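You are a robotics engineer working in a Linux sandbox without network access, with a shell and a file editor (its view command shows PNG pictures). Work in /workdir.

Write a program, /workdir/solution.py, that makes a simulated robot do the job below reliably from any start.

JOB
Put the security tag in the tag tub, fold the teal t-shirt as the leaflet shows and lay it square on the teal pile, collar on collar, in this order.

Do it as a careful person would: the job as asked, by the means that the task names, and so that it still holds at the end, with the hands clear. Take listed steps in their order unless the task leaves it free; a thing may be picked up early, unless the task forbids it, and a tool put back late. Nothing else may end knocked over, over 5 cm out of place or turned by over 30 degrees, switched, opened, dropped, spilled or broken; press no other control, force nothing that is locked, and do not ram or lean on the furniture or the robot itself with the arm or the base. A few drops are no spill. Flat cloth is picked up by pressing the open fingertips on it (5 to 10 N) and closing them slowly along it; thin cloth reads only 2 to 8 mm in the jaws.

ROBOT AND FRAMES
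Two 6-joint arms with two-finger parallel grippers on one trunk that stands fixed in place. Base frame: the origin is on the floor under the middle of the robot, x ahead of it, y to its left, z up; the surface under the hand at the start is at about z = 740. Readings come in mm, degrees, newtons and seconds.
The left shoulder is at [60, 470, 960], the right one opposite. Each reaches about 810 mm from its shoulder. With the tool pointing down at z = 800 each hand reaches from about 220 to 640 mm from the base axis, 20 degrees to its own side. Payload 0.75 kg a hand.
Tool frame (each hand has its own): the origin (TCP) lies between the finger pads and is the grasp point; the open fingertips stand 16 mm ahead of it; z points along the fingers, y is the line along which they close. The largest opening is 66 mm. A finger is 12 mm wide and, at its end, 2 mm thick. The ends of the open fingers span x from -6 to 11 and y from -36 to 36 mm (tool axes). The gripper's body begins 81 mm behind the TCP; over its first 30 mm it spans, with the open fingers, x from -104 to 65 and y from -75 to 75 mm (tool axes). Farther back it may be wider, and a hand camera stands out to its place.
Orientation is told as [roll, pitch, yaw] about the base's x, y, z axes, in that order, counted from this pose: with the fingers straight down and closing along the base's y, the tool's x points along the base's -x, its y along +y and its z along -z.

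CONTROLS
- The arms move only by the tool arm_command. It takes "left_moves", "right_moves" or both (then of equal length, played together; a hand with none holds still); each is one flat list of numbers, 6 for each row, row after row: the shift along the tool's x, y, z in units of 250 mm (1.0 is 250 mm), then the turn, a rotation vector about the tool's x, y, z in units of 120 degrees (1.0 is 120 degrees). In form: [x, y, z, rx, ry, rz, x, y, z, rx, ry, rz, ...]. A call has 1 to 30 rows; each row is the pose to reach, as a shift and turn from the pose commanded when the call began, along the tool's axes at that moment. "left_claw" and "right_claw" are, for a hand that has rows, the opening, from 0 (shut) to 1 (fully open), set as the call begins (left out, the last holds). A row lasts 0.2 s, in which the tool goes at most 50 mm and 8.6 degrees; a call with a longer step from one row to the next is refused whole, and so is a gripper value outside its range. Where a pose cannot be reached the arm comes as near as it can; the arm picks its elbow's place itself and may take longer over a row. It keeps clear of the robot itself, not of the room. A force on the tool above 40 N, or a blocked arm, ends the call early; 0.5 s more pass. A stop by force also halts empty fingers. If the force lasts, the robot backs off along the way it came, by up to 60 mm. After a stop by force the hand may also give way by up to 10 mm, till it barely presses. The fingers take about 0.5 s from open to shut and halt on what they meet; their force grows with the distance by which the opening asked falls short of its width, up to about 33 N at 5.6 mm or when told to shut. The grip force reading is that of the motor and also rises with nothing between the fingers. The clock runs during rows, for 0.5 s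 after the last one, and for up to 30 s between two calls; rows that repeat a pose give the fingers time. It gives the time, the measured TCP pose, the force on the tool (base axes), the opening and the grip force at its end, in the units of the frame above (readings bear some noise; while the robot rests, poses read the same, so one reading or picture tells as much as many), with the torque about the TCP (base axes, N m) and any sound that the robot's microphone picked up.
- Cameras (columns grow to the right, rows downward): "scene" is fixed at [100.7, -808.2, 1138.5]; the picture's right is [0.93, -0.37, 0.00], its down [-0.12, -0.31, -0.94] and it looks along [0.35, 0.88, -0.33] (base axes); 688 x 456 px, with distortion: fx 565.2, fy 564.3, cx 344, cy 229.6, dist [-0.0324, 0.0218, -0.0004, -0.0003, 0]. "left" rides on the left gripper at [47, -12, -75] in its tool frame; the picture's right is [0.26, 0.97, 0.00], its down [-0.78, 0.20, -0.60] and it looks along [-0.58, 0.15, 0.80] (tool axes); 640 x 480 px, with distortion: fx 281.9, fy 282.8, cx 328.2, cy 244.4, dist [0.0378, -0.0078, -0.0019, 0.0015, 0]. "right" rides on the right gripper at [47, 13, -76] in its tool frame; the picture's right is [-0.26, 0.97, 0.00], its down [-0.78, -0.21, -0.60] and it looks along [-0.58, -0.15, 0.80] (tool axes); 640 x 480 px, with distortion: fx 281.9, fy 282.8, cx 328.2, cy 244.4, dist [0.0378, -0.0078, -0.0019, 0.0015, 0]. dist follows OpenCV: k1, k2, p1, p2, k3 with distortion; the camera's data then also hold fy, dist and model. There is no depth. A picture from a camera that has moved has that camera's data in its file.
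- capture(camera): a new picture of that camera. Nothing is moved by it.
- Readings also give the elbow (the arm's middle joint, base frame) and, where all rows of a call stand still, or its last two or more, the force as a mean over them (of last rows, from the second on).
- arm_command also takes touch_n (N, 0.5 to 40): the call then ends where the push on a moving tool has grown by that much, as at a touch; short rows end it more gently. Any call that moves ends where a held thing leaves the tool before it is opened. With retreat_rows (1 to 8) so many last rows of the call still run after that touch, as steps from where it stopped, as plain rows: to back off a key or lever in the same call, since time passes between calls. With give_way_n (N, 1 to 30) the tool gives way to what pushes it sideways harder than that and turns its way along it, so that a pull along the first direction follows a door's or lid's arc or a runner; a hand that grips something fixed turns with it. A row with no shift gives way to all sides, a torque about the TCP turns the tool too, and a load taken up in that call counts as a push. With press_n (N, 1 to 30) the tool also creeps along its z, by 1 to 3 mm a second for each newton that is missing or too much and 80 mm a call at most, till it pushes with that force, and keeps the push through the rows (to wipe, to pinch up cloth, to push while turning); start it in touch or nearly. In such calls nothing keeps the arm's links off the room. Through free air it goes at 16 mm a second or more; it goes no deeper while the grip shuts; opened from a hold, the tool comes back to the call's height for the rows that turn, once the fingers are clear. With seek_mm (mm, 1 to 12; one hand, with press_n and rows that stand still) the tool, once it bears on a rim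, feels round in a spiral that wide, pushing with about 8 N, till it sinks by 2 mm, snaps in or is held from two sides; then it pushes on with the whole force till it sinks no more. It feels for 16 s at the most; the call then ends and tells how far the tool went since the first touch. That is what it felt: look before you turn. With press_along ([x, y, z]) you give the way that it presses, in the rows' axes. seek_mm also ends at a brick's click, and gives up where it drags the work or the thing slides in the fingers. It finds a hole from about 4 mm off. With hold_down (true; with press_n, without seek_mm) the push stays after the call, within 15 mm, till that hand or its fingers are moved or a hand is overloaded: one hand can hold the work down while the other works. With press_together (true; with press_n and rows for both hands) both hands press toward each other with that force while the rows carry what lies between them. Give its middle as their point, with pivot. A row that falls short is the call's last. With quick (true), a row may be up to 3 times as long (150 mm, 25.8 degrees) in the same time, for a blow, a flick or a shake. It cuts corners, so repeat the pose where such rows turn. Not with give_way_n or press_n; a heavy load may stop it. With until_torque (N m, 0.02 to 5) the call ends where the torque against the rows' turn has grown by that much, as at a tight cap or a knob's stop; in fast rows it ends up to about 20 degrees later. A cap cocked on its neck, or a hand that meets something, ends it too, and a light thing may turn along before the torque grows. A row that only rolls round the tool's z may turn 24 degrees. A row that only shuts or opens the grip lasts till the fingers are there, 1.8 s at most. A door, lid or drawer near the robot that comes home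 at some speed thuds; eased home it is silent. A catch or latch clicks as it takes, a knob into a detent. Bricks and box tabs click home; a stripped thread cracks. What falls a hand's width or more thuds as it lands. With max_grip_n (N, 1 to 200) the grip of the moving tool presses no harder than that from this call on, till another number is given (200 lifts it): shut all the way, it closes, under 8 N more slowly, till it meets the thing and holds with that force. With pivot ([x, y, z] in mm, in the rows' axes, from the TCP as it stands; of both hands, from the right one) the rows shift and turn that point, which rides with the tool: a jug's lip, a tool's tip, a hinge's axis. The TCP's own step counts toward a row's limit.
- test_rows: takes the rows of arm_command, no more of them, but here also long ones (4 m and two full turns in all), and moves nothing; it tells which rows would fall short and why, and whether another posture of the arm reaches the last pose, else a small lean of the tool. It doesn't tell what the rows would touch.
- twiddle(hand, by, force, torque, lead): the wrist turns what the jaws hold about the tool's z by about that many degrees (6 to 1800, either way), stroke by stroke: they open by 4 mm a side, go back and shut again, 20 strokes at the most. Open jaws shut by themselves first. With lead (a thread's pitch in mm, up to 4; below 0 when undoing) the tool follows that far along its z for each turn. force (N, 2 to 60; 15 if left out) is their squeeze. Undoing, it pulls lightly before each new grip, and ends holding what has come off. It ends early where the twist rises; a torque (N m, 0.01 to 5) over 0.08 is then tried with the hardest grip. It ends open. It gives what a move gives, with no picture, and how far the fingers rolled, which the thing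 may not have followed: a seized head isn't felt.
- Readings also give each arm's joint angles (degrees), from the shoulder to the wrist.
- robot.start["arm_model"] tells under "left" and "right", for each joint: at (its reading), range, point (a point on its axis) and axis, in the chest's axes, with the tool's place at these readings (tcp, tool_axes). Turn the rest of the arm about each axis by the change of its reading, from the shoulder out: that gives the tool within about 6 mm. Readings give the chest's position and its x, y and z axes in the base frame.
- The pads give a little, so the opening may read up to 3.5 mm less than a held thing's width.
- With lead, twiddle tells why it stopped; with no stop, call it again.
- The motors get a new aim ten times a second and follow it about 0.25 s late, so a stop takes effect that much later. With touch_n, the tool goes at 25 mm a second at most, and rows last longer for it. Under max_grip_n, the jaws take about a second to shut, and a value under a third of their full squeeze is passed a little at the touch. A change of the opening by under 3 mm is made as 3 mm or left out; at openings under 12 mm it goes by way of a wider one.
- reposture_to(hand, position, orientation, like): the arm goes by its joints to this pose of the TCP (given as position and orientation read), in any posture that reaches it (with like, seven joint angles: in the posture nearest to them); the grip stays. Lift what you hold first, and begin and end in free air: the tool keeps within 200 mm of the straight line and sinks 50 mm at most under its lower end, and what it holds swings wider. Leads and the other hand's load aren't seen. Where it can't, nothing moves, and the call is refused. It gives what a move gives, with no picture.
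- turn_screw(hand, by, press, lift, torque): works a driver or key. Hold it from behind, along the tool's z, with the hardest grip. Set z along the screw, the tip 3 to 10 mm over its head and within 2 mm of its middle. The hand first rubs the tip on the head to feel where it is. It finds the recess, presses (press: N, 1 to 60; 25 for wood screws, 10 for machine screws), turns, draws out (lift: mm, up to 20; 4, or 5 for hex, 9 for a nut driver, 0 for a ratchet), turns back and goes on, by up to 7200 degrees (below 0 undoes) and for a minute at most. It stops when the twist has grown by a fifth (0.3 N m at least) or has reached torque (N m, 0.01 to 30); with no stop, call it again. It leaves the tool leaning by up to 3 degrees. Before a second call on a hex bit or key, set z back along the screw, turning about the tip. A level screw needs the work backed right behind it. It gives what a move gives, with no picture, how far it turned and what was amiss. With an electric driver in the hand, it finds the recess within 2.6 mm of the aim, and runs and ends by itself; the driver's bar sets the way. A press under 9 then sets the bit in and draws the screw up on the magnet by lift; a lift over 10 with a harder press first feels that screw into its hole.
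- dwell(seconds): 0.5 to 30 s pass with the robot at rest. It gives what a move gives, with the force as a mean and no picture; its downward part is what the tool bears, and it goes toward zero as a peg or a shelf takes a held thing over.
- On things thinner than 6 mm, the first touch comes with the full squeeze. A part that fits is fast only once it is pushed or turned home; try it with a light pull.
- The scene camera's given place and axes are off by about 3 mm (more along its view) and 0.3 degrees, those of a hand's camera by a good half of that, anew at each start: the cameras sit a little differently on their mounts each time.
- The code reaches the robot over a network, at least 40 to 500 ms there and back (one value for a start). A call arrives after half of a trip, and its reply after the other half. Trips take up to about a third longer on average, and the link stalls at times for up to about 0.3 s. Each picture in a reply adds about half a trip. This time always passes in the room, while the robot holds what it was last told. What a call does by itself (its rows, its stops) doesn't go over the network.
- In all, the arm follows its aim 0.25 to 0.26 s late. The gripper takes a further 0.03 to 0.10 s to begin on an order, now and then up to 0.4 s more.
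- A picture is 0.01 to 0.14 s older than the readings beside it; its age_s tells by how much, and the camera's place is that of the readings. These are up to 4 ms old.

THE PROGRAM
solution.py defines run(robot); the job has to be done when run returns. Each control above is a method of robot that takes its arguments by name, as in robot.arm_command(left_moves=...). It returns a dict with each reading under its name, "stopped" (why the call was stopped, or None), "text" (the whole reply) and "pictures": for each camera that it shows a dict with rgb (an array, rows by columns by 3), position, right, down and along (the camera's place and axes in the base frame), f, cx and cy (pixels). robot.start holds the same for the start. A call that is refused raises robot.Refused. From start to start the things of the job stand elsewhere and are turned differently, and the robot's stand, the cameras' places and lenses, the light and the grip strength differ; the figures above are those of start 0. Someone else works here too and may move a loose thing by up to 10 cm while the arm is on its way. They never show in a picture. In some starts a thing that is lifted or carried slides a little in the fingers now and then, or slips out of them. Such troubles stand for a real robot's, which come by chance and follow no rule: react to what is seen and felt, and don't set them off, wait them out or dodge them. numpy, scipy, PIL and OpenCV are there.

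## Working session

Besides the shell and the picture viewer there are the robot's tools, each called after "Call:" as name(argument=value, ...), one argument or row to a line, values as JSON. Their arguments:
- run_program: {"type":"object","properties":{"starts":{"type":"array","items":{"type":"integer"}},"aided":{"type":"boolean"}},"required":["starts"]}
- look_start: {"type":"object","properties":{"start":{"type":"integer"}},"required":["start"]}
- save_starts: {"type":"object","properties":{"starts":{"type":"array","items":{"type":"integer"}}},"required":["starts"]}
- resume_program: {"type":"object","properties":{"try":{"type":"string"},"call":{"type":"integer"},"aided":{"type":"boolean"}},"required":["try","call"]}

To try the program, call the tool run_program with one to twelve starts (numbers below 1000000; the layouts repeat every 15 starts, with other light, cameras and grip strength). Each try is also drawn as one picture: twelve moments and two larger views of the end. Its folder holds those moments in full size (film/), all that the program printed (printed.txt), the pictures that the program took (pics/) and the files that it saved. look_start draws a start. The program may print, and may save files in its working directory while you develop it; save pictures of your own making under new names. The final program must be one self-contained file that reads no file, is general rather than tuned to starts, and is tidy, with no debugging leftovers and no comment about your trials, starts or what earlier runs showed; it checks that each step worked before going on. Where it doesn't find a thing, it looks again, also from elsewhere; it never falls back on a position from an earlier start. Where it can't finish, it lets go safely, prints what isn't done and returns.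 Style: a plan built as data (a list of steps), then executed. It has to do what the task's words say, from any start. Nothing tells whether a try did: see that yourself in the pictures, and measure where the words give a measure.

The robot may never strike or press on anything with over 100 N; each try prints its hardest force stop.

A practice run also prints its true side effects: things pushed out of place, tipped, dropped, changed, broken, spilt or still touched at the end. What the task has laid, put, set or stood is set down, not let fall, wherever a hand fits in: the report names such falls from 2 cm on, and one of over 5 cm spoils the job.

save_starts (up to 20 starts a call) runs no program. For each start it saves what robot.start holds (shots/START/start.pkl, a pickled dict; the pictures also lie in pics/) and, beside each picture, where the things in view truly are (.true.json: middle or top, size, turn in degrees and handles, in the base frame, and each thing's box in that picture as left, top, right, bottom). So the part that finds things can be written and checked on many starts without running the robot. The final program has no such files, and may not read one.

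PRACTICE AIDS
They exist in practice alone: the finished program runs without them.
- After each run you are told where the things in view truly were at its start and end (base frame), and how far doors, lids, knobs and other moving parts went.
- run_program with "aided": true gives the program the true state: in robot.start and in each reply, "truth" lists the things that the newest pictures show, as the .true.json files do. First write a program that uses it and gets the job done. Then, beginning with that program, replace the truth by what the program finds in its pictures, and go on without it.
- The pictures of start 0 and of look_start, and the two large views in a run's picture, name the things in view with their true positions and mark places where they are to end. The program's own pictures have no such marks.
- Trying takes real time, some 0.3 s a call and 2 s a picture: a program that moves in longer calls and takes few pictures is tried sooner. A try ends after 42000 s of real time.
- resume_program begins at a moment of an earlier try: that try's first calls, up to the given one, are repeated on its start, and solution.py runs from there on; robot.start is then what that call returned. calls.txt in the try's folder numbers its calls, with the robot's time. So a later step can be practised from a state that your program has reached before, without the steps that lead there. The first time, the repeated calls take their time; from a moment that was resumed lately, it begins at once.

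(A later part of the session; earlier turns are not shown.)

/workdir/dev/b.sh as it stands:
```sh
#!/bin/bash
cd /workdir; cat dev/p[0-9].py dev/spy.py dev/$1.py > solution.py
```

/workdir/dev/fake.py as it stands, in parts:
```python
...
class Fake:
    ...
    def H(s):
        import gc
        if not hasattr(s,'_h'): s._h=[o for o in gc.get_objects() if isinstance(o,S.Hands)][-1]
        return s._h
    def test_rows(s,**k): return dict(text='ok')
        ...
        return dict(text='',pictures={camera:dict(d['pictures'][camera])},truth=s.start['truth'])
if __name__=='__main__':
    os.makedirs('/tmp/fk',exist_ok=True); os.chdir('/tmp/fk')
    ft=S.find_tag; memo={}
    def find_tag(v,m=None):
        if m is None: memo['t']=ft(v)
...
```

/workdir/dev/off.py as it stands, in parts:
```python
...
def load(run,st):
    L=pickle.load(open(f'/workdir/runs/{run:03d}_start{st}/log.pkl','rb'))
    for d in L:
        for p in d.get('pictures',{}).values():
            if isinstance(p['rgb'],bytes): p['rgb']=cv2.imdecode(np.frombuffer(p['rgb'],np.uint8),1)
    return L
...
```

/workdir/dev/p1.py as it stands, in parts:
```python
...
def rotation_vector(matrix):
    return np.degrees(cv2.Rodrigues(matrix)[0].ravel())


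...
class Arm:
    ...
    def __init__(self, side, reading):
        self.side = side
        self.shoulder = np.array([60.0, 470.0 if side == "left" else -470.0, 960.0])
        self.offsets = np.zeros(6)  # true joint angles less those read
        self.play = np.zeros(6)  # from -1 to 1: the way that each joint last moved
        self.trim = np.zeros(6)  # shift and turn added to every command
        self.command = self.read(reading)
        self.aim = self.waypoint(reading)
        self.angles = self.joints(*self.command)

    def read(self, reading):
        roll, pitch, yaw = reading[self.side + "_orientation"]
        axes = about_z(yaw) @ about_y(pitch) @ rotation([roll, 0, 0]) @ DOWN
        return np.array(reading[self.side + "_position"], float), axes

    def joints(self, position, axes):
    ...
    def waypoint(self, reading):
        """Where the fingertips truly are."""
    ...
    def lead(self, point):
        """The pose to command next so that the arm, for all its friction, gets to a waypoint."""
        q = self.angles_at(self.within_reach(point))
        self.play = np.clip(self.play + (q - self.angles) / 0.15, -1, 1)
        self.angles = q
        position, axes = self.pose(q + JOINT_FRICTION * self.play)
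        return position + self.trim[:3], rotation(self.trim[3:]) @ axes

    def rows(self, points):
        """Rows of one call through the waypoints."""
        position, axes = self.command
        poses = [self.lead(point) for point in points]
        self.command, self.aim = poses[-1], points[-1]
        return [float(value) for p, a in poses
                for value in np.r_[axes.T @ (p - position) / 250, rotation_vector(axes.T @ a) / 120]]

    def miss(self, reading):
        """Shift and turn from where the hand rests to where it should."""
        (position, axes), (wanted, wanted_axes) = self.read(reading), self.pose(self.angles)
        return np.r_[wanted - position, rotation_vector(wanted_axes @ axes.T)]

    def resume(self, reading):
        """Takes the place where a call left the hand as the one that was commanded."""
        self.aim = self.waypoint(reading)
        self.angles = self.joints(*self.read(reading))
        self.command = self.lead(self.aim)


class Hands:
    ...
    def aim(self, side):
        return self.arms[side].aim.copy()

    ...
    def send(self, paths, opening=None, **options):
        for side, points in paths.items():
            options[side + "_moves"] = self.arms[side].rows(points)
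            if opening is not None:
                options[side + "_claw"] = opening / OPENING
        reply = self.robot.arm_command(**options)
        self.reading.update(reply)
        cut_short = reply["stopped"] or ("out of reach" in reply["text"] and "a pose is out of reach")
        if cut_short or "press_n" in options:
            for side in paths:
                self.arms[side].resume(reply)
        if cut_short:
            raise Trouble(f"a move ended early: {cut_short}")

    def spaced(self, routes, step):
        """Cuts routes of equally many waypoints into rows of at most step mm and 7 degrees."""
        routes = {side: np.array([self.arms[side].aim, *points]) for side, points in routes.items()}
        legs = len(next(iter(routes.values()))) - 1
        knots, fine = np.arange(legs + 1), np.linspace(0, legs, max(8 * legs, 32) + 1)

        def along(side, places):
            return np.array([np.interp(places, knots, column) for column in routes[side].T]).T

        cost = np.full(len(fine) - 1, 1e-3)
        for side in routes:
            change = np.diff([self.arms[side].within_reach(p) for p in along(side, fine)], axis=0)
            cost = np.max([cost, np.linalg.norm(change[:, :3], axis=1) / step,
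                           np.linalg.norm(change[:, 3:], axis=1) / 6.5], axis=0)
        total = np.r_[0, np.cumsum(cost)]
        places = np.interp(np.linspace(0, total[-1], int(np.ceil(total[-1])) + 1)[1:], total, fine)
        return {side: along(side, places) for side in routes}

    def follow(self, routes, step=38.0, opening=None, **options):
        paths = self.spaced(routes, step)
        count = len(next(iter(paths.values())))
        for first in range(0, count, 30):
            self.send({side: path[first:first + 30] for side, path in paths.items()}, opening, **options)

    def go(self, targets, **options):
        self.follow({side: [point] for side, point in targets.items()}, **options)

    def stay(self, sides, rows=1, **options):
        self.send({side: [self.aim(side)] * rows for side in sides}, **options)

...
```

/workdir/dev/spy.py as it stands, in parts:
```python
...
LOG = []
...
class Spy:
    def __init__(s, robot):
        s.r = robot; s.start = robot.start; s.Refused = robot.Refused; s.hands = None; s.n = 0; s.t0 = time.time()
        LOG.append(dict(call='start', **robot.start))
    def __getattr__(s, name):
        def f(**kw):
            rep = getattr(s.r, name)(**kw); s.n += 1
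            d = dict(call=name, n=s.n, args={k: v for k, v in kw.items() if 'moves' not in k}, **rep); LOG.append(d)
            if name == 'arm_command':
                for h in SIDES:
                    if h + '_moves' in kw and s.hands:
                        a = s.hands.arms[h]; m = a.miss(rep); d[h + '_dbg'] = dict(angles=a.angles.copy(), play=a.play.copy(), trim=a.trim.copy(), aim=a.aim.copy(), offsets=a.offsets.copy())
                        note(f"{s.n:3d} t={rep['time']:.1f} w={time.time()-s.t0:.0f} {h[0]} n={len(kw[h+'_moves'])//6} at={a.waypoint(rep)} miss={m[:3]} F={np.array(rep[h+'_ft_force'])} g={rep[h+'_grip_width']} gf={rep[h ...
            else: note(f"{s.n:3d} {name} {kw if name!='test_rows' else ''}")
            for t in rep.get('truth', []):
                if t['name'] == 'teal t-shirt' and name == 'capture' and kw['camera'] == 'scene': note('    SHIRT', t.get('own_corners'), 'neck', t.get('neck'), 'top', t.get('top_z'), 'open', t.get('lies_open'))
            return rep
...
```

```bash
cd /workdir; sed -i "s/LOG.append(dict(call='start', \*\*robot.start))/LOG.append({**robot.start, 'call': 'start'})/; s/d = dict(call=name, n=s.n, args={k: v for k, v in kw.items() if 'moves' not in k}, \*\*rep)/d = {**rep, 'call': name, 'n': s.n, 'args': {k: v for k, v in kw.items() if 'moves' not in k}}/" dev/spy.py; dev/b.sh e5; python dev/fake.py 0 2 6 10 13 14 5;  cut -c1-80 /tmp/fk/notes.txt | grep -v -E "capture|SHIRT|TEST"
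```

```text
0 cpu 2.1
STEP right 51.8900463822451 1.7298881937518418 [334.4 -25.  819.4]
JOINT right [ 57.  45.   0.   3. 125. 126.] [ 309.  -76. 1198.]
JOINT right [ 59.  42.   0.   2. 125. 133.] [ 287.  -77. 1219.]
JOINT right [ 66.  38.   0.   3. 127. 156.] [ 226.  -79. 1247.]
JOINT right [ 63.  41.   0.   3. 128. 153.] [ 250.  -79. 1225.]
JOINT right [ 60.  43.   0.   3. 128. 150.] [ 274.  -79. 1210.]
JOINT right [ 58.  46.   0.   4. 127. 148.] [ 297.  -78. 1186.]
JOINT right [ 55.  48.   0.   4. 126. 146.] [ 321.  -77. 1171.]
2 cpu 2.0
STEP right 34.36328877435759 9.856220364349896 [ 392.  -310.1 1089.7]
STEP right 50.00776665180708 1.7022733074873728 [327.2 -39.4 815.7]
JOINT right [ 55.  47.   0.  -1. 126. 120.] [ 334.  -81. 1181.]
JOINT right [ 58.  44.   0.  -2. 126. 128.] [ 311.  -82. 1200.]
JOINT right [ 60.  41.   0.  -2. 126. 136.] [ 288.  -84. 1228.]
JOINT right [ 62.  39.   0.  -2. 126. 144.] [ 268.  -84. 1245.]
JOINT right [ 67.  37.   0.  -1. 128. 159.] [ 229.  -86. 1254.]
JOINT right [ 64.  40.   0.  -1. 129. 156.] [ 252.  -86. 1233.]
JOINT right [ 61.  43.   0.  -1. 129. 154.] [ 275.  -85. 1209.]
JOINT right [ 59.  45.   0.  -1. 129. 151.] [ 297.  -85. 1189.]
JOINT right [ 56.  47.   0.  -1. 128. 149.] [ 320.  -84. 1174.]
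JOINT right [ 54.  50.   0.  -1. 127. 147.] [ 342.  -84. 1153.]
6 cpu 2.0
JOINT right [ 55.  47.   0.   0. 126. 118.] [ 331.  -83. 1183.]
JOINT right [ 57.  44.   0.   0. 127. 126.] [ 309.  -84. 1201.]
JOINT right [ 59.  41.   0.  -0. 126. 134.] [ 288.  -85. 1228.]
JOINT right [ 62.  39.   0.  -0. 126. 141.] [ 268.  -85. 1244.]
JOINT right [ 66.  37.   0.   1. 128. 157.] [ 226.  -88. 1255.]
JOINT right [ 63.  39.   0.   1. 129. 154.] [ 249.  -88. 1235.]
JOINT right [ 61.  42.   0.   1. 129. 151.] [ 272.  -87. 1211.]
JOINT right [ 58.  45.   0.   1. 129. 149.] [ 295.  -86. 1191.]
JOINT right [ 56.  47.   0.   1. 128. 146.] [ 317.  -86. 1176.]
JOINT right [ 54.  50.   0.   1. 127. 144.] [ 340.  -85. 1155.]
10 cpu 2.0
STEP right 31.038058953709026 10.91018976545521 [ 390.4 -309.1 1096.2]
STEP right 37.870719562496966 8.951767406779195 [ 230.4  -83.6 1258. ]
JOINT right [ 66.  37.   0.   0. 126. 160.] [ 230.  -84. 1258.]
JOINT right [ 63.  39.   0.   0. 127. 157.] [ 254.  -84. 1234.]
JOINT right [ 61.  42.   0.   0. 127. 155.] [ 276.  -83. 1217.]
JOINT right [ 58.  44.   0.   0. 127. 152.] [ 298.  -83. 1196.]
JOINT right [ 56.  47.   0.   0. 127. 150.] [ 321.  -82. 1172.]
JOINT right [ 54.  50.   0.   0. 125. 148.] [ 343.  -83. 1151.]
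13 cpu 2.0
STEP right 50.65354474511614 1.7110694735251524 [320.5 -35.7 817.9]
JOINT right [ 55.  48.   0.  -2. 125. 114.] [ 339.  -81. 1172.]
JOINT right [ 57.  45.   0.  -2. 126. 123.] [ 316.  -82. 1200.]
JOINT right [ 60.  42.   0.  -2. 126. 131.] [ 294.  -83. 1219.]
JOINT right [ 62.  39.   0.  -2. 126. 139.] [ 272.  -84. 1244.]
JOINT right [ 67.  38.   0.  -2. 128. 154.] [ 230.  -83. 1247.]
JOINT right [ 64.  41.   0.  -2. 129. 151.] [ 254.  -84. 1225.]
JOINT right [ 61.  43.   0.  -2. 129. 149.] [ 277.  -83. 1210.]
JOINT right [ 59.  46.   0.  -2. 128. 146.] [ 300.  -82. 1186.]
JOINT right [ 57.  48.   0.  -2. 127. 144.] [ 323.  -82. 1171.]
JOINT right [ 54.  50.   0.  -2. 126. 141.] [ 345.  -82. 1147.]
14 cpu 2.0
STEP right 45.25366361052703 10.16473283954391 [ 229.8  -76.9 1254.5]
JOINT right [ 63.  39.   0.   1. 126. 152.] [ 254.  -77. 1236.]
JOINT right [ 61.  42.   0.   1. 126. 150.] [ 277.  -77. 1217.]
JOINT right [ 58.  45.   0.   1. 126. 147.] [ 300.  -76. 1192.]
5 cpu 1.9
VAR 5 slow 22
  1 t=2.0 w=0 l n=6 at=[ 257.7  198.3 1115.    -0.4   -0.1   -0.1] miss=[ 2.3  1
  1 t=2.0 w=0 r n=6 at=[ 259.9 -263.6 1109.9   -0.4   -0.6   -0.8] miss=[-0.1  3
  4 t=5.4 w=0 l n=13 at=[ 402.9  328.2 1093.5  -80.6   -0.8    0.2] miss=[-3.1  
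  4 t=5.4 w=0 r n=13 at=[ 403.5 -331.8 1093.6   79.6   -0.8   -0.5] miss=[-3.8  
tag [381.1 350.4 190.5] spot [292. -60.]
  7 t=9.0 w=1 l n=14 at=[372.9 352.8 820.2  10.6  -1.6   0.5] miss=[ 7.7 -2.4 10
tag [381.1 350.4 190.5] 69
  9 t=10.2 w=1 l n=2 at=[367.9 351.1 769.9  10.3  -1.6   0.5] miss=[ 9.8 -1.1  9
 10 t=11.4 w=1 l n=2 at=[377.4 350.1 744.3  10.5   0.    0. ] miss=[ 0.7 -0.3 -0
 11 t=12.4 w=1 l n=1 at=[377.4 350.1 744.3  10.5   0.    0. ] miss=[ 0.7 -0.3 -0
 12 t=15.6 w=1 l n=12 at=[296.6 -60.2 776.   -0.2   1.1   0.3] miss=[-4.3  0.4  
 13 t=16.8 w=1 l n=2 at=[290.1 -55.5 740.1   0.   -0.3   0.6] miss=[ 1.9 -4.4  5
 14 t=17.8 w=1 l n=1 at=[290.1 -55.5 740.1   0.   -0.3   0.6] miss=[ 1.9 -4.4  5
 15 t=19.2 w=1 l n=3 at=[293.3 -63.  845.1  -0.    0.4  -0.9] miss=[ -1.2   2.8 
 16 t=22.2 w=1 l n=11 at=[ 405.4  298.3 1010.1  -70.1    0.5   -1. ] miss=[ -5.4
 18 t=25.6 w=1 r n=13 at=[291.4 -61.1 821.8  -0.5  -0.3  -0.6] miss=[0.5 0.9 8.3
tag [292. -60. 180.] 69
 20 t=26.8 w=1 r n=2 at=[284.6 -67.9 766.7  -0.5  -0.8  -1.5] miss=[ 4.2  7.4 12
 21 t=28.0 w=1 r n=2 at=[288.7 -60.7 744.1   0.   -0.    0. ] miss=[ 0.3  0.7 -0
 22 t=29.0 w=1 r n=1 at=[288.7 -60.7 744.1   0.   -0.    0. ] miss=[ 0.3  0.7 -0
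 23 t=32.0 w=1 r n=11 at=[ 234.5 -406.5  805.3  -33.7  -14.4    1. ] miss=[  2.7
 25 t=33.4 w=1 r n=3 at=[ 234.  -410.8  747.6  -34.3  -15.    -0. ] miss=[3.  0.
 26 t=34.4 w=1 r n=1 at=[ 234.  -410.8  747.6  -34.3  -15.    -0. ] miss=[3.  0.
 27 t=35.8 w=1 r n=3 at=[ 244.9 -408.6  841.9  -34.6  -13.3    0.2] miss=[-7.5 -
 28 t=38.2 w=1 r n=8 at=[ 408.1 -246.5  995.     0.3    0.2   -0.3] miss=[-8.1 -
 30 t=41.0 w=1 l n=10 at=[479.2  92.3 761.3 -72.2  -0.8   0.2] miss=[ 3.  -0.7  
 30 t=41.0 w=1 r n=10 at=[ 503.8 -175.2  750.2   19.1   -0.4   -0.7] miss=[-0.5 
 33 t=42.2 w=1 l n=2 at=[482.2  91.8 748.  -72.3   0.    0. ] miss=[ 0.3 -0.3 -0
 33 t=42.2 w=1 r n=2 at=[ 503.1 -173.8  744.1   18.7    0.     0. ] miss=[ 0.3  
 34 t=43.6 w=1 l n=3 at=[482.2  91.8 748.  -72.3   0.    0. ] miss=[ 0.3 -0.3 -0
 34 t=43.6 w=1 r n=3 at=[ 503.1 -173.8  744.1   18.7    0.     0. ] miss=[ 0.3  
 35 t=44.8 w=1 l n=2 at=[482.2  91.8 748.  -72.3   0.    0. ] miss=[0. 0. 0.] F=
 35 t=44.8 w=1 r n=2 at=[ 503.1 -173.8  744.1   18.7    0.     0. ] miss=[-0. -0
 36 t=46.0 w=1 l n=2 at=[488.4  86.2 812.7 -72.3   1.3  -1.1] miss=[ -5.9   5.4 
 36 t=46.0 w=1 r n=2 at=[ 510.7 -168.8  807.8   18.7    1.4    0.9] miss=[ -7.2 
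 39 t=50.4 w=1 l n=18 at=[ 236.9  221.2 1188.4  -90.2    1.2   -1.1] miss=[ -6.7
 39 t=50.4 w=1 r n=18 at=[ 236.3  -82.1 1268.   -90.7   10.7   22.2] miss=[-6.2 
 41 t=54.8 w=2 l n=18 at=[604.4 227.2 799.4 -90.   -0.8   0.3] miss=[ 0.3 -2.1 1
 41 t=54.8 w=2 r n=18 at=[608.4 -87.  889.6 -89.8  17.5  11.9] miss=[-3.8  1.6  
 44 t=57.4 w=2 l n=9 at=[ 540.7  226.7  741.8 -135.4   -1.4    0.7] miss=[ 7.2 -
 44 t=57.4 w=2 r n=9 at=[457.4 -88.8 746.9 -77.3  -1.1  -1.6] miss=[4.7 3.2 9.4]
 45 t=58.4 w=2 l n=1 at=[ 540.7  226.7  741.8 -135.4   -1.4    0.7] miss=[ 7.2 -
 45 t=58.4 w=2 r n=1 at=[457.4 -88.8 746.9 -77.3  -1.1  -1.6] miss=[4.7 3.2 9.4]
 46 t=59.8 w=2 l n=3 at=[ 523.3  222.9  856.  -134.8    0.1   -0. ] miss=[-0.1  
 46 t=59.8 w=2 r n=3 at=[438.5 -83.  861.3 -77.9   0.1  -0.4] miss=[-1.  -2.2 -5
 47 t=63.0 w=2 l n=12 at=[ 431.9  331.1 1060.   -89.5    0.1   -0.1] miss=[-1.9 
 47 t=63.0 w=2 r n=12 at=[ 331.1 -127.8 1065.3    0.6    0.1   -0.4] miss=[-1.1 
```

```bash
cd /workdir; python - <<'E'
s=open('dev/p1.py').read()
a=s.index("    def rows(self, points):"); b=s.index("    def miss(self, reading):")
s=s[:a]+'''    def rows(self, poses):
        """The poses as rows of one call."""
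        (position, axes), self.command = self.command, poses[-1]
        return [float(value) for p, a in poses
                for value in np.r_[axes.T @ (p - position) / 250, rotation_vector(axes.T @ a) / 120]]

'''+s[b:]
s=s.replace('''        self.angles = q
        position, axes''','''        self.angles, self.aim = q, point
        position, axes''')
s=s.replace('''        self.aim = self.waypoint(reading)
        self.angles = self.joints(*self.read(reading))
        self.command = self.lead(self.aim)''','''        self.angles = self.joints(*self.read(reading))
        self.command = self.lead(self.waypoint(reading))''')
s=s.replace('''        for side, points in paths.items():
            options[side + "_moves"] = self.arms[side].rows(points)''','''        for side, poses in paths.items():
            options[side + "_moves"] = self.arms[side].rows(poses)''')
a=s.index("    def spaced(self"); b=s.index("    def go(self")
s=s[:a]+'''    def follow(self, routes, step=42.0, **options):
        """Plays routes of equally many waypoints together, in rows of at most step mm."""
        legs = np.array([[self.arms[side].aim, *points] for side, points in routes.items()])
        change = np.diff(legs, axis=1)
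        cuts = np.maximum(np.linalg.norm(change[..., :3], axis=2) / 5, np.linalg.norm(change[..., 3:], axis=2)).max(axis=0)
        fine = [legs[:, leg] + share * change[:, leg]
                for leg, count in enumerate(cuts) for share in np.linspace(0, 1, int(count) + 2)[1:]]
        poses = [[self.arms[side].lead(point) for side, point in zip(routes, points)] for points in fine]
        rows = [[self.arms[side].command for side in routes]]
        for now, after in zip(poses, poses[1:]):
            if any(np.linalg.norm(p - q) > step or np.linalg.norm(rotation_vector(a.T @ b)) > 8
                   for (p, a), (q, b) in zip(rows[-1], after)):
                rows.append(now)
        rows.append(poses[-1])
        for first in range(1, len(rows), 30):
            self.send(dict(zip(routes, zip(*rows[first:first + 30]))), **options)

'''+s[b:]
s=s.replace("self.send({side: [self.aim(side)] * rows for side in sides}, **options)","self.send({side: [self.arms[side].command] * rows for side in sides}, **options)")
open('dev/p1.py','w').write(s)
s=open('dev/fake.py').read()
s=s.replace("        import gc\n        if not hasattr(s,'_h'): s._h=[o for o in gc.get_objects() if isinstance(o,S.Hands)][-1]\n        return s._h","        return S.LOG[0]['spy'].hands")
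s=s.replace("if __name__=='__main__':","if __name__=='__main__':\n    init=S.Spy.__init__\n    def i2(s,r): init(s,r); S.LOG[0]['spy']=s\n    S.Spy.__init__=i2; S.Spy.save=lambda s:None")
open('dev/fake.py','w').write(s)
E
dev/b.sh e5; python dev/fake.py 0 2 6 10 13 14 5;  cut -c1-90 /tmp/fk/notes.txt | grep -v -E "capture|SHIRT|TEST" | tail -12
```

```text
0 cpu 2.1
2 cpu 2.0
6 cpu 2.0
10 cpu 1.9
13 cpu 2.0
14 cpu 2.0
5 cpu 1.9
 39 t=48.8 w=2 l n=16 at=[ 230.   225.  1173.8  -90.    -0.     0. ] miss=[-0.  0.  0.] F=
 39 t=48.8 w=2 r n=16 at=[ 230.   -85.  1259.6  -90.     9.2   20.9] miss=[-0.  0.  0.] F=
 41 t=53.6 w=2 l n=20 at=[605.  225.  809.8 -90.   -0.    0. ] miss=[ 0. -0.  0.] F=[ 0.2 
 41 t=53.6 w=2 r n=20 at=[605.  -85.  895.6 -90.   18.1  12.8] miss=[ 0. -0.  0.] F=[ 0.7 
 44 t=56.4 w=2 l n=10 at=[ 548.2  225.   756.  -135.    -0.     0. ] miss=[ 0. -0.  0.] F=
 44 t=56.4 w=2 r n=10 at=[462.4 -85.  756.  -78.   -0.   -0. ] miss=[ 0. -0.  0.] F=[ 0.7 
 45 t=57.4 w=2 l n=1 at=[ 548.2  225.   756.  -135.    -0.     0. ] miss=[ 0. -0.  0.] F=[
 45 t=57.4 w=2 r n=1 at=[462.4 -85.  756.  -78.   -0.   -0. ] miss=[ 0. -0.  0.] F=[ 0.7  
 46 t=58.8 w=2 l n=3 at=[ 523.2  225.   856.  -135.    -0.     0. ] miss=[ 0. -0.  0.] F=[
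 46 t=58.8 w=2 r n=3 at=[437.4 -85.  856.  -78.   -0.   -0. ] miss=[ 0. -0.  0.] F=[ 0.7  
 47 t=61.6 w=2 l n=10 at=[ 430.  330. 1060.  -90.   -0.    0.] miss=[ 0. -0.  0.] F=[ 0.2 
 47 t=61.6 w=2 r n=10 at=[ 330. -130. 1060.    0.   -0.   -0.] miss=[ 0. -0.  0.] F=[ 0.7 
```

Call:
run_program(
  starts=[0,1,2,3,5,6,7,8,10,12,13,14],
  aided=true,
)

```text
start 0: the program ran to its end; ended at 68 s after 94 calls; force stops 0; side effects: none; picture: runs/006_start0/film.png
truly, at the start (base frame, mm): security tag middle [411.0, 321.0, 751.0], turned -129.0 degrees; tag tub top [371.0, -288.0, 744.0], turned -61.0 degrees; teal t-shirt middle [501.0, 142.0, 744.0], its own corners (two of the hem, then the upper outer ends) [[294.0, 305.0, 745.0], [593.0, 162.0, 747.0], [618.0, -115.0, 743.0], [543.0, 382.0, 741.0]], the middle of its top edge [666.0, 147.0, 742.0], 75% lying open; tag tub middle [371.0, -288.0, 760.0], turned -61.0 degrees; folded teal t-shirt middle [610.0, -310.0, 792.0], turned -62.0 degrees; folded teal t-shirt middle [612.0, -307.0, 771.0], turned -61.0 degrees; folded teal t-shirt middle [611.0, -316.0, 750.0], turned -64.0 degrees
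truly, at the end (base frame, mm): security tag middle [407.0, 301.0, 751.0], turned -130.0 degrees; tag tub top [371.0, -288.0, 744.0], turned -61.0 degrees; teal t-shirt middle [446.0, 46.0, 747.0], its own corners (two of the hem, then the upper outer ends) [[365.0, 277.0, 742.0], [541.0, 226.0, 768.0], [460.0, -100.0, 748.0], [261.0, -34.0, 741.0]], the middle of its top edge [464.0, -135.0, 742.0], 70% lying open; tag tub middle [371.0, -288.0, 760.0], turned -61.0 degrees; folded teal t-shirt middle [610.0, -310.0, 792.0], turned -62.0 degrees; folded teal t-shirt middle [612.0, -307.0, 771.0], turned -61.0 degrees

start 1: the program ran to its end; ended at 64 s after 36 calls; force stops 0; side effects: wj tee is still touched; picture: runs/006_start1/film.png
truly, at the start (base frame, mm): security tag middle [270.0, 297.0, 751.0], turned 86.0 degrees; tag tub top [343.0, -331.0, 744.0], turned -99.0 degrees; teal t-shirt middle [430.0, 76.0, 744.0], its own corners (two of the hem, then the upper outer ends) [[225.0, 241.0, 746.0], [522.0, 95.0, 747.0], [544.0, -182.0, 743.0], [474.0, 316.0, 741.0]], the middle of its top edge [596.0, 79.0, 742.0], 75% lying open; tag tub middle [343.0, -331.0, 760.0], turned -99.0 degrees; folded teal t-shirt middle [566.0, -370.0, 792.0], turned -75.0 degrees; folded teal t-shirt middle [571.0, -362.0, 771.0], turned -74.0 degrees; folded teal t-shirt middle [568.0, -368.0, 750.0], turned -76.0 degrees; folding leaflet middle [762.0, -4.0, 873.0], turned -89.0 degrees
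truly, at the end (base frame, mm): teal t-shirt middle [436.0, 71.0, 745.0], its own corners (two of the hem, then the upper outer ends) [[232.0, 238.0, 744.0], [521.0, 89.0, 746.0], [535.0, -183.0, 765.0], [487.0, 311.0, 741.0]], the middle of its top edge [599.0, 69.0, 742.0], 74% lying open; folded teal t-shirt middle [571.0, -362.0, 771.0], turned -74.0 degrees; folded teal t-shirt middle [566.0, -370.0, 792.0], turned -75.0 degrees; folded teal t-shirt middle [568.0, -368.0, 750.0], turned -76.0 degrees; tag tub middle [343.0, -331.0, 760.0], turned -99.0 degrees; folding leaflet middle [762.0, -4.0, 873.0], turned -89.0 degrees

start 2: the program ran to its end; ended at 67 s after 50 calls; force stops 0; side effects: none; picture: runs/006_start2/film.png
truly, at the start (base frame, mm): security tag middle [474.0, 412.0, 751.0], turned 11.0 degrees; tag tub top [327.0, -330.0, 744.0], turned -95.0 degrees; teal t-shirt middle [499.0, 60.0, 744.0], its own corners (two of the hem, then the upper outer ends) [[304.0, 239.0, 746.0], [592.0, 73.0, 747.0], [595.0, -205.0, 742.0], [559.0, 297.0, 741.0]], the middle of its top edge [664.0, 52.0, 742.0], 75% lying open; tag tub middle [327.0, -330.0, 760.0], turned -95.0 degrees
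truly, at the end (base frame, mm): security tag middle [320.0, -332.0, 755.0], turned 35.0 degrees; tag tub top [327.0, -330.0, 744.0], turned -95.0 degrees; teal t-shirt middle [450.0, 36.0, 746.0], its own corners (two of the hem, then the upper outer ends) [[339.0, 273.0, 742.0], [554.0, 219.0, 752.0], [456.0, -88.0, 745.0], [277.0, -41.0, 741.0]], the middle of its top edge [465.0, -155.0, 742.0], 75% lying open; tag tub middle [327.0, -330.0, 760.0], turned -95.0 degrees; folded teal t-shirt middle [515.0, -421.0, 792.0], turned -88.0 degrees

start 3: the program ran to its end; ended at 73 s after 50 calls; force stops 0; side effects: none; picture: runs/006_start3/film.png
truly, at the start (base frame, mm): security tag middle [327.0, 425.0, 751.0], turned 36.0 degrees; tag tub top [269.0, -329.0, 744.0], turned -92.0 degrees; teal t-shirt middle [442.0, 114.0, 744.0], its own corners (two of the hem, then the upper outer ends) [[229.0, 269.0, 746.0], [533.0, 138.0, 747.0], [569.0, -137.0, 743.0], [474.0, 356.0, 741.0]], the middle of its top edge [607.0, 126.0, 742.0], 75% lying open; tag tub middle [269.0, -329.0, 760.0], turned -92.0 degrees; folded teal t-shirt middle [500.0, -337.0, 792.0], turned -68.0 degrees
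truly, at the end (base frame, mm): security tag middle [264.0, -332.0, 755.0], turned 41.0 degrees; tag tub top [270.0, -329.0, 744.0], turned -93.0 degrees; teal t-shirt middle [443.0, 49.0, 747.0], its own corners (two of the hem, then the upper outer ends) [[396.0, 276.0, 742.0], [566.0, 224.0, 763.0], [469.0, -106.0, 752.0], [259.0, -15.0, 741.0]], the middle of its top edge [444.0, -127.0, 742.0], 74% lying open; tag tub middle [270.0, -329.0, 760.0], turned -93.0 degrees; folded teal t-shirt middle [500.0, -337.0, 792.0], turned -68.0 degrees; folded teal t-shirt middle [503.0, -334.0, 771.0], turned -67.0 degrees; folded teal t-shirt middle [501.0, -340.0, 750.0], turned -69.0 degrees

start 5: the program ran to its end; ended at 64 s after 38 calls; force stops 0; side effects: wj tee is still touched; picture: runs/006_start5/film.png
truly, at the start (base frame, mm): security tag middle [388.0, 349.0, 751.0], turned -172.0 degrees; tag tub top [242.0, -412.0, 744.0], turned -84.0 degrees; teal t-shirt middle [414.0, 80.0, 744.0], its own corners (two of the hem, then the upper outer ends) [[212.0, 250.0, 746.0], [506.0, 97.0, 747.0], [522.0, -181.0, 743.0], [463.0, 318.0, 741.0]], the middle of its top edge [579.0, 79.0, 742.0], 75% lying open; folded teal t-shirt middle [447.0, -402.0, 792.0], turned -76.0 degrees; folded teal t-shirt middle [452.0, -393.0, 771.0], turned -75.0 degrees; folded teal t-shirt middle [449.0, -399.0, 750.0], turned -77.0 degrees; tag tub middle [242.0, -412.0, 760.0], turned -84.0 degrees; folding leaflet middle [738.0, -92.0, 873.0], turned -89.0 degrees
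truly, at the end (base frame, mm): security tag middle [242.0, -409.0, 755.0], turned 145.0 degrees; tag tub top [246.0, -409.0, 744.0], turned -85.0 degrees; teal t-shirt middle [419.0, 77.0, 746.0], its own corners (two of the hem, then the upper outer ends) [[216.0, 244.0, 744.0], [495.0, 93.0, 775.0], [514.0, -177.0, 768.0], [468.0, 316.0, 741.0]], the middle of its top edge [581.0, 74.0, 742.0], 73% lying open; folded teal t-shirt middle [452.0, -393.0, 771.0], turned -75.0 degrees; folding leaflet middle [738.0, -92.0, 873.0], turned -89.0 degrees; folded teal t-shirt middle [447.0, -402.0, 792.0], turned -76.0 degrees; folded teal t-shirt middle [449.0, -399.0, 750.0], turned -77.0 degrees; tag tub middle [246.0, -409.0, 760.0], turned -85.0 degrees

start 6: the program ran to its end; ended at 65 s after 49 calls; force stops 0; side effects: none; picture: runs/006_start6/film.png
truly, at the start (base frame, mm): security tag middle [329.0, 346.0, 751.0], turned -101.0 degrees; tag tub top [282.0, -323.0, 744.0], turned -103.0 degrees; teal t-shirt middle [478.0, 105.0, 744.0], its own corners (two of the hem, then the upper outer ends) [[244.0, 227.0, 746.0], [564.0, 141.0, 747.0], [640.0, -126.0, 743.0], [474.0, 349.0, 741.0]], the middle of its top edge [639.0, 140.0, 742.0], 75% lying open; tag tub middle [282.0, -323.0, 760.0], turned -103.0 degrees; folded teal t-shirt middle [491.0, -322.0, 792.0], turned -93.0 degrees; folded teal t-shirt middle [497.0, -319.0, 771.0], turned -92.0 degrees; folded teal t-shirt middle [491.0, -327.0, 750.0], turned -94.0 degrees
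truly, at the end (base frame, mm): security tag middle [277.0, -320.0, 755.0], turned 29.0 degrees; tag tub top [282.0, -323.0, 744.0], turned -103.0 degrees; teal t-shirt middle [443.0, 36.0, 746.0], its own corners (two of the hem, then the upper outer ends) [[383.0, 261.0, 742.0], [562.0, 226.0, 753.0], [454.0, -97.0, 748.0], [211.0, -41.0, 741.0]], the middle of its top edge [445.0, -153.0, 742.0], 79% lying open; tag tub middle [282.0, -323.0, 760.0], turned -103.0 degrees; folded teal t-shirt middle [491.0, -322.0, 792.0], turned -93.0 degrees; folded teal t-shirt middle [497.0, -319.0, 771.0], turned -92.0 degrees; folded teal t-shirt middle [491.0, -327.0, 750.0], turned -94.0 degrees

start 7: the program ran to its end; ended at 56 s after 37 calls; force stops 0; side effects: wj tee is still touched; picture: runs/006_start7/film.png
truly, at the start (base frame, mm): security tag middle [335.0, 352.0, 751.0], turned 105.0 degrees; tag tub top [326.0, -330.0, 744.0], turned -89.0 degrees; teal t-shirt middle [489.0, 132.0, 744.0], its own corners (two of the hem, then the upper outer ends) [[277.0, 289.0, 746.0], [581.0, 155.0, 747.0], [613.0, -121.0, 742.0], [524.0, 374.0, 741.0]], the middle of its top edge [654.0, 142.0, 742.0], 75% lying open; tag tub middle [326.0, -330.0, 760.0], turned -89.0 degrees; folded teal t-shirt middle [558.0, -319.0, 792.0], turned -107.0 degrees; folded teal t-shirt middle [563.0, -319.0, 771.0], turned -106.0 degrees; folded teal t-shirt middle [556.0, -321.0, 750.0], turned -109.0 degrees
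truly, at the end (base frame, mm): security tag middle [327.0, -336.0, 755.0], turned 144.0 degrees; tag tub top [326.0, -330.0, 744.0], turned -89.0 degrees; teal t-shirt middle [495.0, 129.0, 745.0], its own corners (two of the hem, then the upper outer ends) [[285.0, 288.0, 743.0], [576.0, 150.0, 746.0], [601.0, -120.0, 767.0], [533.0, 371.0, 741.0]], the middle of its top edge [657.0, 135.0, 742.0], 73% lying open; folded teal t-shirt middle [563.0, -319.0, 771.0], turned -106.0 degrees; folded teal t-shirt middle [558.0, -319.0, 792.0], turned -107.0 degrees; folded teal t-shirt middle [556.0, -321.0, 750.0], turned -109.0 degrees; folding leaflet middle [842.0, -14.0, 873.0], turned -87.0 degrees; tag tub middle [326.0, -330.0, 760.0], turned -89.0 degrees

start 8: the program ran to its end; ended at 65 s after 49 calls; force stops 0; side effects: none; picture: runs/006_start8/film.png
truly, at the start (base frame, mm): security tag middle [323.0, 376.0, 751.0], turned -35.0 degrees; tag tub top [300.0, -336.0, 744.0], turned -99.0 degrees; teal t-shirt middle [462.0, 107.0, 744.0], its own corners (two of the hem, then the upper outer ends) [[244.0, 255.0, 745.0], [553.0, 133.0, 747.0], [597.0, -142.0, 743.0], [487.0, 349.0, 741.0]], the middle of its top edge [627.0, 123.0, 742.0], 75% lying open; tag tub middle [300.0, -336.0, 760.0], turned -99.0 degrees; folded teal t-shirt middle [545.0, -309.0, 792.0], turned -88.0 degrees
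truly, at the end (base frame, mm): security tag middle [294.0, -338.0, 755.0], turned 33.0 degrees; tag tub top [300.0, -336.0, 744.0], turned -99.0 degrees; teal t-shirt middle [505.0, 134.0, 752.0], its own corners (two of the hem, then the upper outer ends) [[319.0, 263.0, 742.0], [565.0, 206.0, 767.0], [444.0, -25.0, 757.0], [451.0, 233.0, 751.0]], the middle of its top edge [590.0, 83.0, 750.0], 40% lying open; tag tub middle [300.0, -336.0, 760.0], turned -99.0 degrees; folded teal t-shirt middle [545.0, -309.0, 792.0], turned -88.0 degrees; folded teal t-shirt middle [552.0, -302.0, 771.0], turned -87.0 degrees; folded teal t-shirt middle [546.0, -310.0, 750.0], turned -90.0 degrees

start 10: the program ran to its end; ended at 70 s after 50 calls; force stops 0; side effects: none; picture: runs/006_start10/film.png
truly, at the start (base frame, mm): security tag middle [419.0, 319.0, 751.0], turned -7.0 degrees; tag tub top [305.0, -334.0, 744.0], turned -117.0 degrees; teal t-shirt middle [434.0, -29.0, 744.0], its own corners (two of the hem, then the upper outer ends) [[224.0, 129.0, 746.0], [526.0, -6.0, 747.0], [557.0, -283.0, 743.0], [470.0, 212.0, 741.0]], the middle of its top edge [600.0, -20.0, 742.0], 75% lying open; tag tub middle [305.0, -334.0, 760.0], turned -117.0 degrees; folded teal t-shirt middle [526.0, -467.0, 792.0], turned -96.0 degrees; folded teal t-shirt middle [532.0, -466.0, 771.0], turned -94.0 degrees; folded teal t-shirt middle [525.0, -474.0, 750.0], turned -97.0 degrees
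truly, at the end (base frame, mm): security tag middle [303.0, -333.0, 755.0], turned 12.0 degrees; tag tub top [305.0, -334.0, 744.0], turned -117.0 degrees; teal t-shirt middle [450.0, 39.0, 746.0], its own corners (two of the hem, then the upper outer ends) [[330.0, 274.0, 742.0], [542.0, 233.0, 773.0], [453.0, -95.0, 748.0], [267.0, -48.0, 741.0]], the middle of its top edge [471.0, -153.0, 742.0], 73% lying open; tag tub middle [305.0, -334.0, 760.0], turned -117.0 degrees

start 12: the program ran to its end; ended at 80 s after 51 calls; force stops 0; side effects: none; picture: runs/006_start12/film.png
truly, at the start (base frame, mm): security tag middle [410.0, 323.0, 751.0], turned 26.0 degrees; tag tub top [264.0, -344.0, 744.0], turned -95.0 degrees; teal t-shirt middle [431.0, 1.0, 744.0], its own corners (two of the hem, then the upper outer ends) [[221.0, 162.0, 745.0], [522.0, 23.0, 747.0], [551.0, -254.0, 743.0], [469.0, 242.0, 741.0]], the middle of its top edge [596.0, 8.0, 742.0], 75% lying open; tag tub middle [264.0, -344.0, 760.0], turned -95.0 degrees; folded teal t-shirt middle [482.0, -482.0, 792.0], turned -73.0 degrees; folded teal t-shirt middle [486.0, -475.0, 771.0], turned -72.0 degrees
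truly, at the end (base frame, mm): security tag middle [258.0, -345.0, 755.0], turned 37.0 degrees; tag tub top [263.0, -344.0, 744.0], turned -94.0 degrees; teal t-shirt middle [443.0, 38.0, 745.0], its own corners (two of the hem, then the upper outer ends) [[350.0, 288.0, 742.0], [547.0, 226.0, 763.0], [473.0, -98.0, 746.0], [265.0, -33.0, 741.0]], the middle of its top edge [428.0, -155.0, 742.0], 81% lying open; tag tub middle [263.0, -344.0, 760.0], turned -94.0 degrees

start 13: the program ran to its end; ended at 89 s after 51 calls; force stops 0; side effects: none; picture: runs/006_start13/film.png
truly, at the start (base frame, mm): security tag middle [369.0, 287.0, 751.0], turned -70.0 degrees; teal t-shirt middle [419.0, 25.0, 744.0], its own corners (two of the hem, then the upper outer ends) [[209.0, 185.0, 746.0], [510.0, 47.0, 747.0], [539.0, -230.0, 743.0], [457.0, 266.0, 741.0]], the middle of its top edge [584.0, 33.0, 742.0], 76% lying open; folded teal t-shirt middle [460.0, -386.0, 792.0], turned -95.0 degrees; folded teal t-shirt middle [465.0, -384.0, 771.0], turned -94.0 degrees; folded teal t-shirt middle [459.0, -392.0, 750.0], turned -97.0 degrees; tag tub middle [227.0, -449.0, 760.0], turned -94.0 degrees; folding leaflet middle [766.0, 49.0, 873.0], turned -94.0 degrees
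truly, at the end (base frame, mm): security tag middle [231.0, -447.0, 755.0], turned 28.0 degrees; tag tub top [237.0, -452.0, 744.0], turned -94.0 degrees; teal t-shirt middle [450.0, 37.0, 749.0], its own corners (two of the hem, then the upper outer ends) [[373.0, 264.0, 742.0], [552.0, 229.0, 764.0], [480.0, -103.0, 753.0], [234.0, -26.0, 741.0]], the middle of its top edge [468.0, -103.0, 743.0], 70% lying open; folded teal t-shirt middle [460.0, -386.0, 792.0], turned -95.0 degrees; folded teal t-shirt middle [465.0, -384.0, 771.0], turned -94.0 degrees; folded teal t-shirt middle [459.0, -392.0, 750.0], turned -97.0 degrees

start 14: the program ran to its end; ended at 68 s after 39 calls; force stops 0; side effects: wj tee is still touched; picture: runs/006_start14/film.png
truly, at the start (base frame, mm): security tag middle [354.0, 405.0, 751.0], turned -120.0 degrees; tag tub top [256.0, -289.0, 744.0], turned -67.0 degrees; teal t-shirt middle [443.0, 178.0, 744.0], its own corners (two of the hem, then the upper outer ends) [[223.0, 324.0, 746.0], [533.0, 205.0, 747.0], [580.0, -69.0, 743.0], [465.0, 421.0, 741.0]], the middle of its top edge [608.0, 196.0, 742.0], 75% lying open; folding leaflet middle [742.0, 157.0, 873.0], turned -97.0 degrees; tag tub middle [256.0, -289.0, 760.0], turned -67.0 degrees; folded teal t-shirt middle [476.0, -328.0, 792.0], turned -98.0 degrees; folded teal t-shirt middle [482.0, -329.0, 771.0], turned -96.0 degrees
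truly, at the end (base frame, mm): security tag middle [253.0, -288.0, 755.0], turned -17.0 degrees; teal t-shirt middle [425.0, 169.0, 858.0], its own corners (two of the hem, then the upper outer ends) [[273.0, 287.0, 744.0], [439.0, 208.0, 926.0], [463.0, -71.0, 962.0], [489.0, 253.0, 745.0]], the middle of its top edge [466.0, 163.0, 860.0], 27% lying open; folded teal t-shirt middle [476.0, -328.0, 792.0], turned -98.0 degrees; folding leaflet middle [742.0, 157.0, 873.0], turned -97.0 degrees; folded teal t-shirt middle [482.0, -329.0, 771.0], turned -96.0 degrees; folded teal t-shirt middle [475.0, -337.0, 750.0], turned -99.0 degrees; tag tub middle [256.0, -289.0, 760.0], turned -67.0 degrees
```

```bash
cd /workdir; grep TEST runs/006_start0/notes.txt | sed "s/All 3 rows[^']*/ok/g; s/[Aa]ll [^']*/ok/g" | cut -c1-200; for s in 0 1 2 3 5 6 7 8 10 12 13 14; do grep -E "VAR|TROUBLE|MISSED" runs/006_start$s/notes.txt | cut -c1-260; done; cat > dev/r1.py <<'E'
from off import *
for st in [0,1,2,3,5,6,7,8,10,12,13,14]:
    L=pickle.load(open(f'/workdir/runs/{sys.argv[1]}_start{st}/log.pkl','rb')); out=[]; t=0
    for d in L:
        if 'left_dbg' in d and 'right_dbg' in d and d['n']>8:
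            out.append(f"{d['time']-t:.1f}s {d['left_grip_width']:.1f}/{d['left_finger_force']:.0f}/{d['left_ft_force'][2]:.0f} {d['right_grip_width']:.1f}/{d['right_finger_force']:.0f}/{d['right_ft_force'][2]:.0f}")
        t=d.get('time',t)
    print(st,' | '.join(out[1:8]))
E
cd dev; python r1.py 006
```

```text
TEST 0 0 ['every row is in reach', 'every row is in reach', 'every row is in reach', 'left hand would fok', 'left hand would fok', 'left hand would fok']
TEST 0 15 ['every row is in reach', 'every row is in reach', 'every row is in reach', 'every row is in reach', 'every row is in reach', 'every row is in reach']
TEST -40 0 ['every row is in reach', 'every row is in reach', 'every row is in reach', 'left hand would fok', 'left hand would fok', 'left hand would fok']
TEST -40 15 ['every row is in reach', 'every row is in reach', 'every row is in reach', 'every row is in reach', 'left hand would fok', 'left hand would fok']
TEST 40 0 ['every row is in reach', 'every row is in reach', 'every row is in reach', 'left hand would fok', 'left hand would fok', 'left hand would fok']
TEST 40 15 ['every row is in reach', 'every row is in reach', 'every row is in reach', 'every row is in reach', 'left hand would fok', 'left hand would fok']
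TEST -90 0 ['every row is in reach', 'every row is in reach', 'left hand would fok', 'left hand would fok', 'left hand would fok', 'left hand would fok']
TEST -90 15 ['every row is in reach', 'every row is in reach', 'every row is in reach', 'every row is in reach', 'left hand would fok', 'left hand would fok']
TEST -135 0 ['every row is in reach', 'every row is in reach', 'every row is in reach', 'left hand would fok', 'left hand would fok', 'left hand would fok']
TEST -135 15 ['every row is in reach', 'every row is in reach', 'every row is in reach', 'every row is in reach', 'left hand would fok', 'left hand would fok']
VAR 0 press 28
TROUBLE a move ended early: stopped in row 4 (left hand): the held thing left the tool; the commanded pose is now the measured one
VAR 1 press 22
TROUBLE a move ended early: stopped in row 3 (left hand): the held thing left the tool; the commanded pose is now the measured one
VAR 2 press 36
VAR 3 slow 28
VAR 5 slow 22
MISSED
VAR 6 plain 28
VAR 7 plain 22
MISSED
VAR 8 plain 36
VAR 10 press 28
VAR 12 steps 28
VAR 13 steps 22
VAR 14 slow 36
TROUBLE a move ended early: a pose is out of reach
0 4.0s 28.1/0/3 28.1/0/4 | 2.1s 28.1/0/6 28.1/0/5 | 1.3s 28.1/0/8 27.9/0/9 | 1.8s 2.9/34/10 2.0/33/9 | 1.7s 2.9/33/-6 2.0/32/-6 | 5.2s 2.8/33/-4 1.8/33/4 | 5.1s 2.8/33/1 1.6/33/4
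1 2.7s 22.3/0/3 22.3/0/4 | 1.6s 22.3/0/10 22.3/0/12 | 6.1s 4.3/3/9 5.0/2/9 | 2.2s 0.0/17/0 1.8/21/-1
2 1.3s 35.8/0/7 35.8/0/3 | 1.2s 36.0/1/8 35.8/0/8 | 5.8s 6.9/7/10 2.6/27/10 | 1.2s 6.4/4/-6 2.6/27/-5 | 4.2s 3.4/34/-6 2.2/26/-5 | 4.8s 3.4/33/2 2.2/26/-0 | 2.8s 3.4/33/4 2.2/26/3
3 1.9s 27.9/0/3 27.9/0/5 | 1.4s 27.5/0/11 27.9/0/9 | 5.9s 2.4/13/10 2.0/32/9 | 1.3s 2.4/14/-5 2.0/32/-6 | 4.6s 2.4/13/-5 2.0/32/11 | 5.1s 2.4/12/1 1.7/32/-2 | 3.4s 2.4/13/1 1.7/32/2
5 2.6s 21.6/0/4 21.6/0/4 | 1.5s 21.6/0/6 21.6/0/10 | 6.2s 2.9/4/10 2.7/3/9 | 1.5s 2.7/4/-6 1.4/33/-5
6 1.5s 27.9/0/7 27.9/0/10 | 5.6s 2.2/14/9 3.5/4/8 | 1.4s 2.2/13/-6 2.1/33/-5 | 4.8s 2.2/13/-6 2.0/33/8 | 5.0s 2.2/13/3 2.0/33/1 | 2.8s 2.2/13/2 2.0/33/2 | 1.0s 30.2/0/2 30.0/0/4
7 2.1s 22.4/0/6 22.1/0/6 | 6.0s 0.0/25/4 3.6/4/6 | 1.5s 0.0/25/-6 1.3/32/-5
8 1.5s 36.0/0/6 35.8/0/8 | 5.6s 6.4/8/7 3.2/27/7 | 1.2s 6.3/8/-6 3.1/27/-5 | 4.4s 4.2/28/-5 3.1/27/-8 | 5.1s 4.2/27/2 3.1/27/0 | 2.7s 4.1/27/2 3.1/27/3 | 1.5s 30.2/1/0 30.1/0/0
10 1.4s 28.0/0/6 28.0/0/3 | 1.3s 28.0/0/9 27.8/0/10 | 5.8s 3.6/9/10 2.3/11/10 | 1.3s 3.6/9/-6 2.3/11/-6 | 4.7s 3.5/9/-6 2.2/10/-7 | 5.0s 3.5/9/2 2.2/10/2 | 2.9s 3.6/9/7 2.2/10/3
12 2.0s 28.2/0/10 27.9/0/9 | 5.7s 22.4/0/9 22.1/0/10 | 1.2s 12.2/0/9 12.6/2/10 | 5.7s 4.8/5/10 4.4/3/12 | 1.3s 4.1/4/-5 1.7/27/-5 | 4.8s 4.1/3/-6 1.0/27/12 | 5.1s 4.1/4/3 1.0/27/0
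13 2.9s 22.1/0/2 21.9/0/9 | 1.9s 16.2/0/3 16.2/0/8 | 1.9s 10.6/1/2 10.6/1/8 | 5.9s 3.4/5/0 1.9/33/9 | 1.8s 2.9/4/-4 1.8/33/-6 | 5.5s 2.9/3/-5 1.8/33/-4 | 5.9s 2.9/4/8 1.6/33/2
14 2.8s 35.7/0/4 36.0/0/4 | 1.6s 35.7/0/12 35.7/0/10 | 6.0s 5.1/33/8 3.6/6/11 | 1.6s 5.1/33/-6 3.3/6/-5 | 3.9s 5.1/33/1 3.3/6/-0
```

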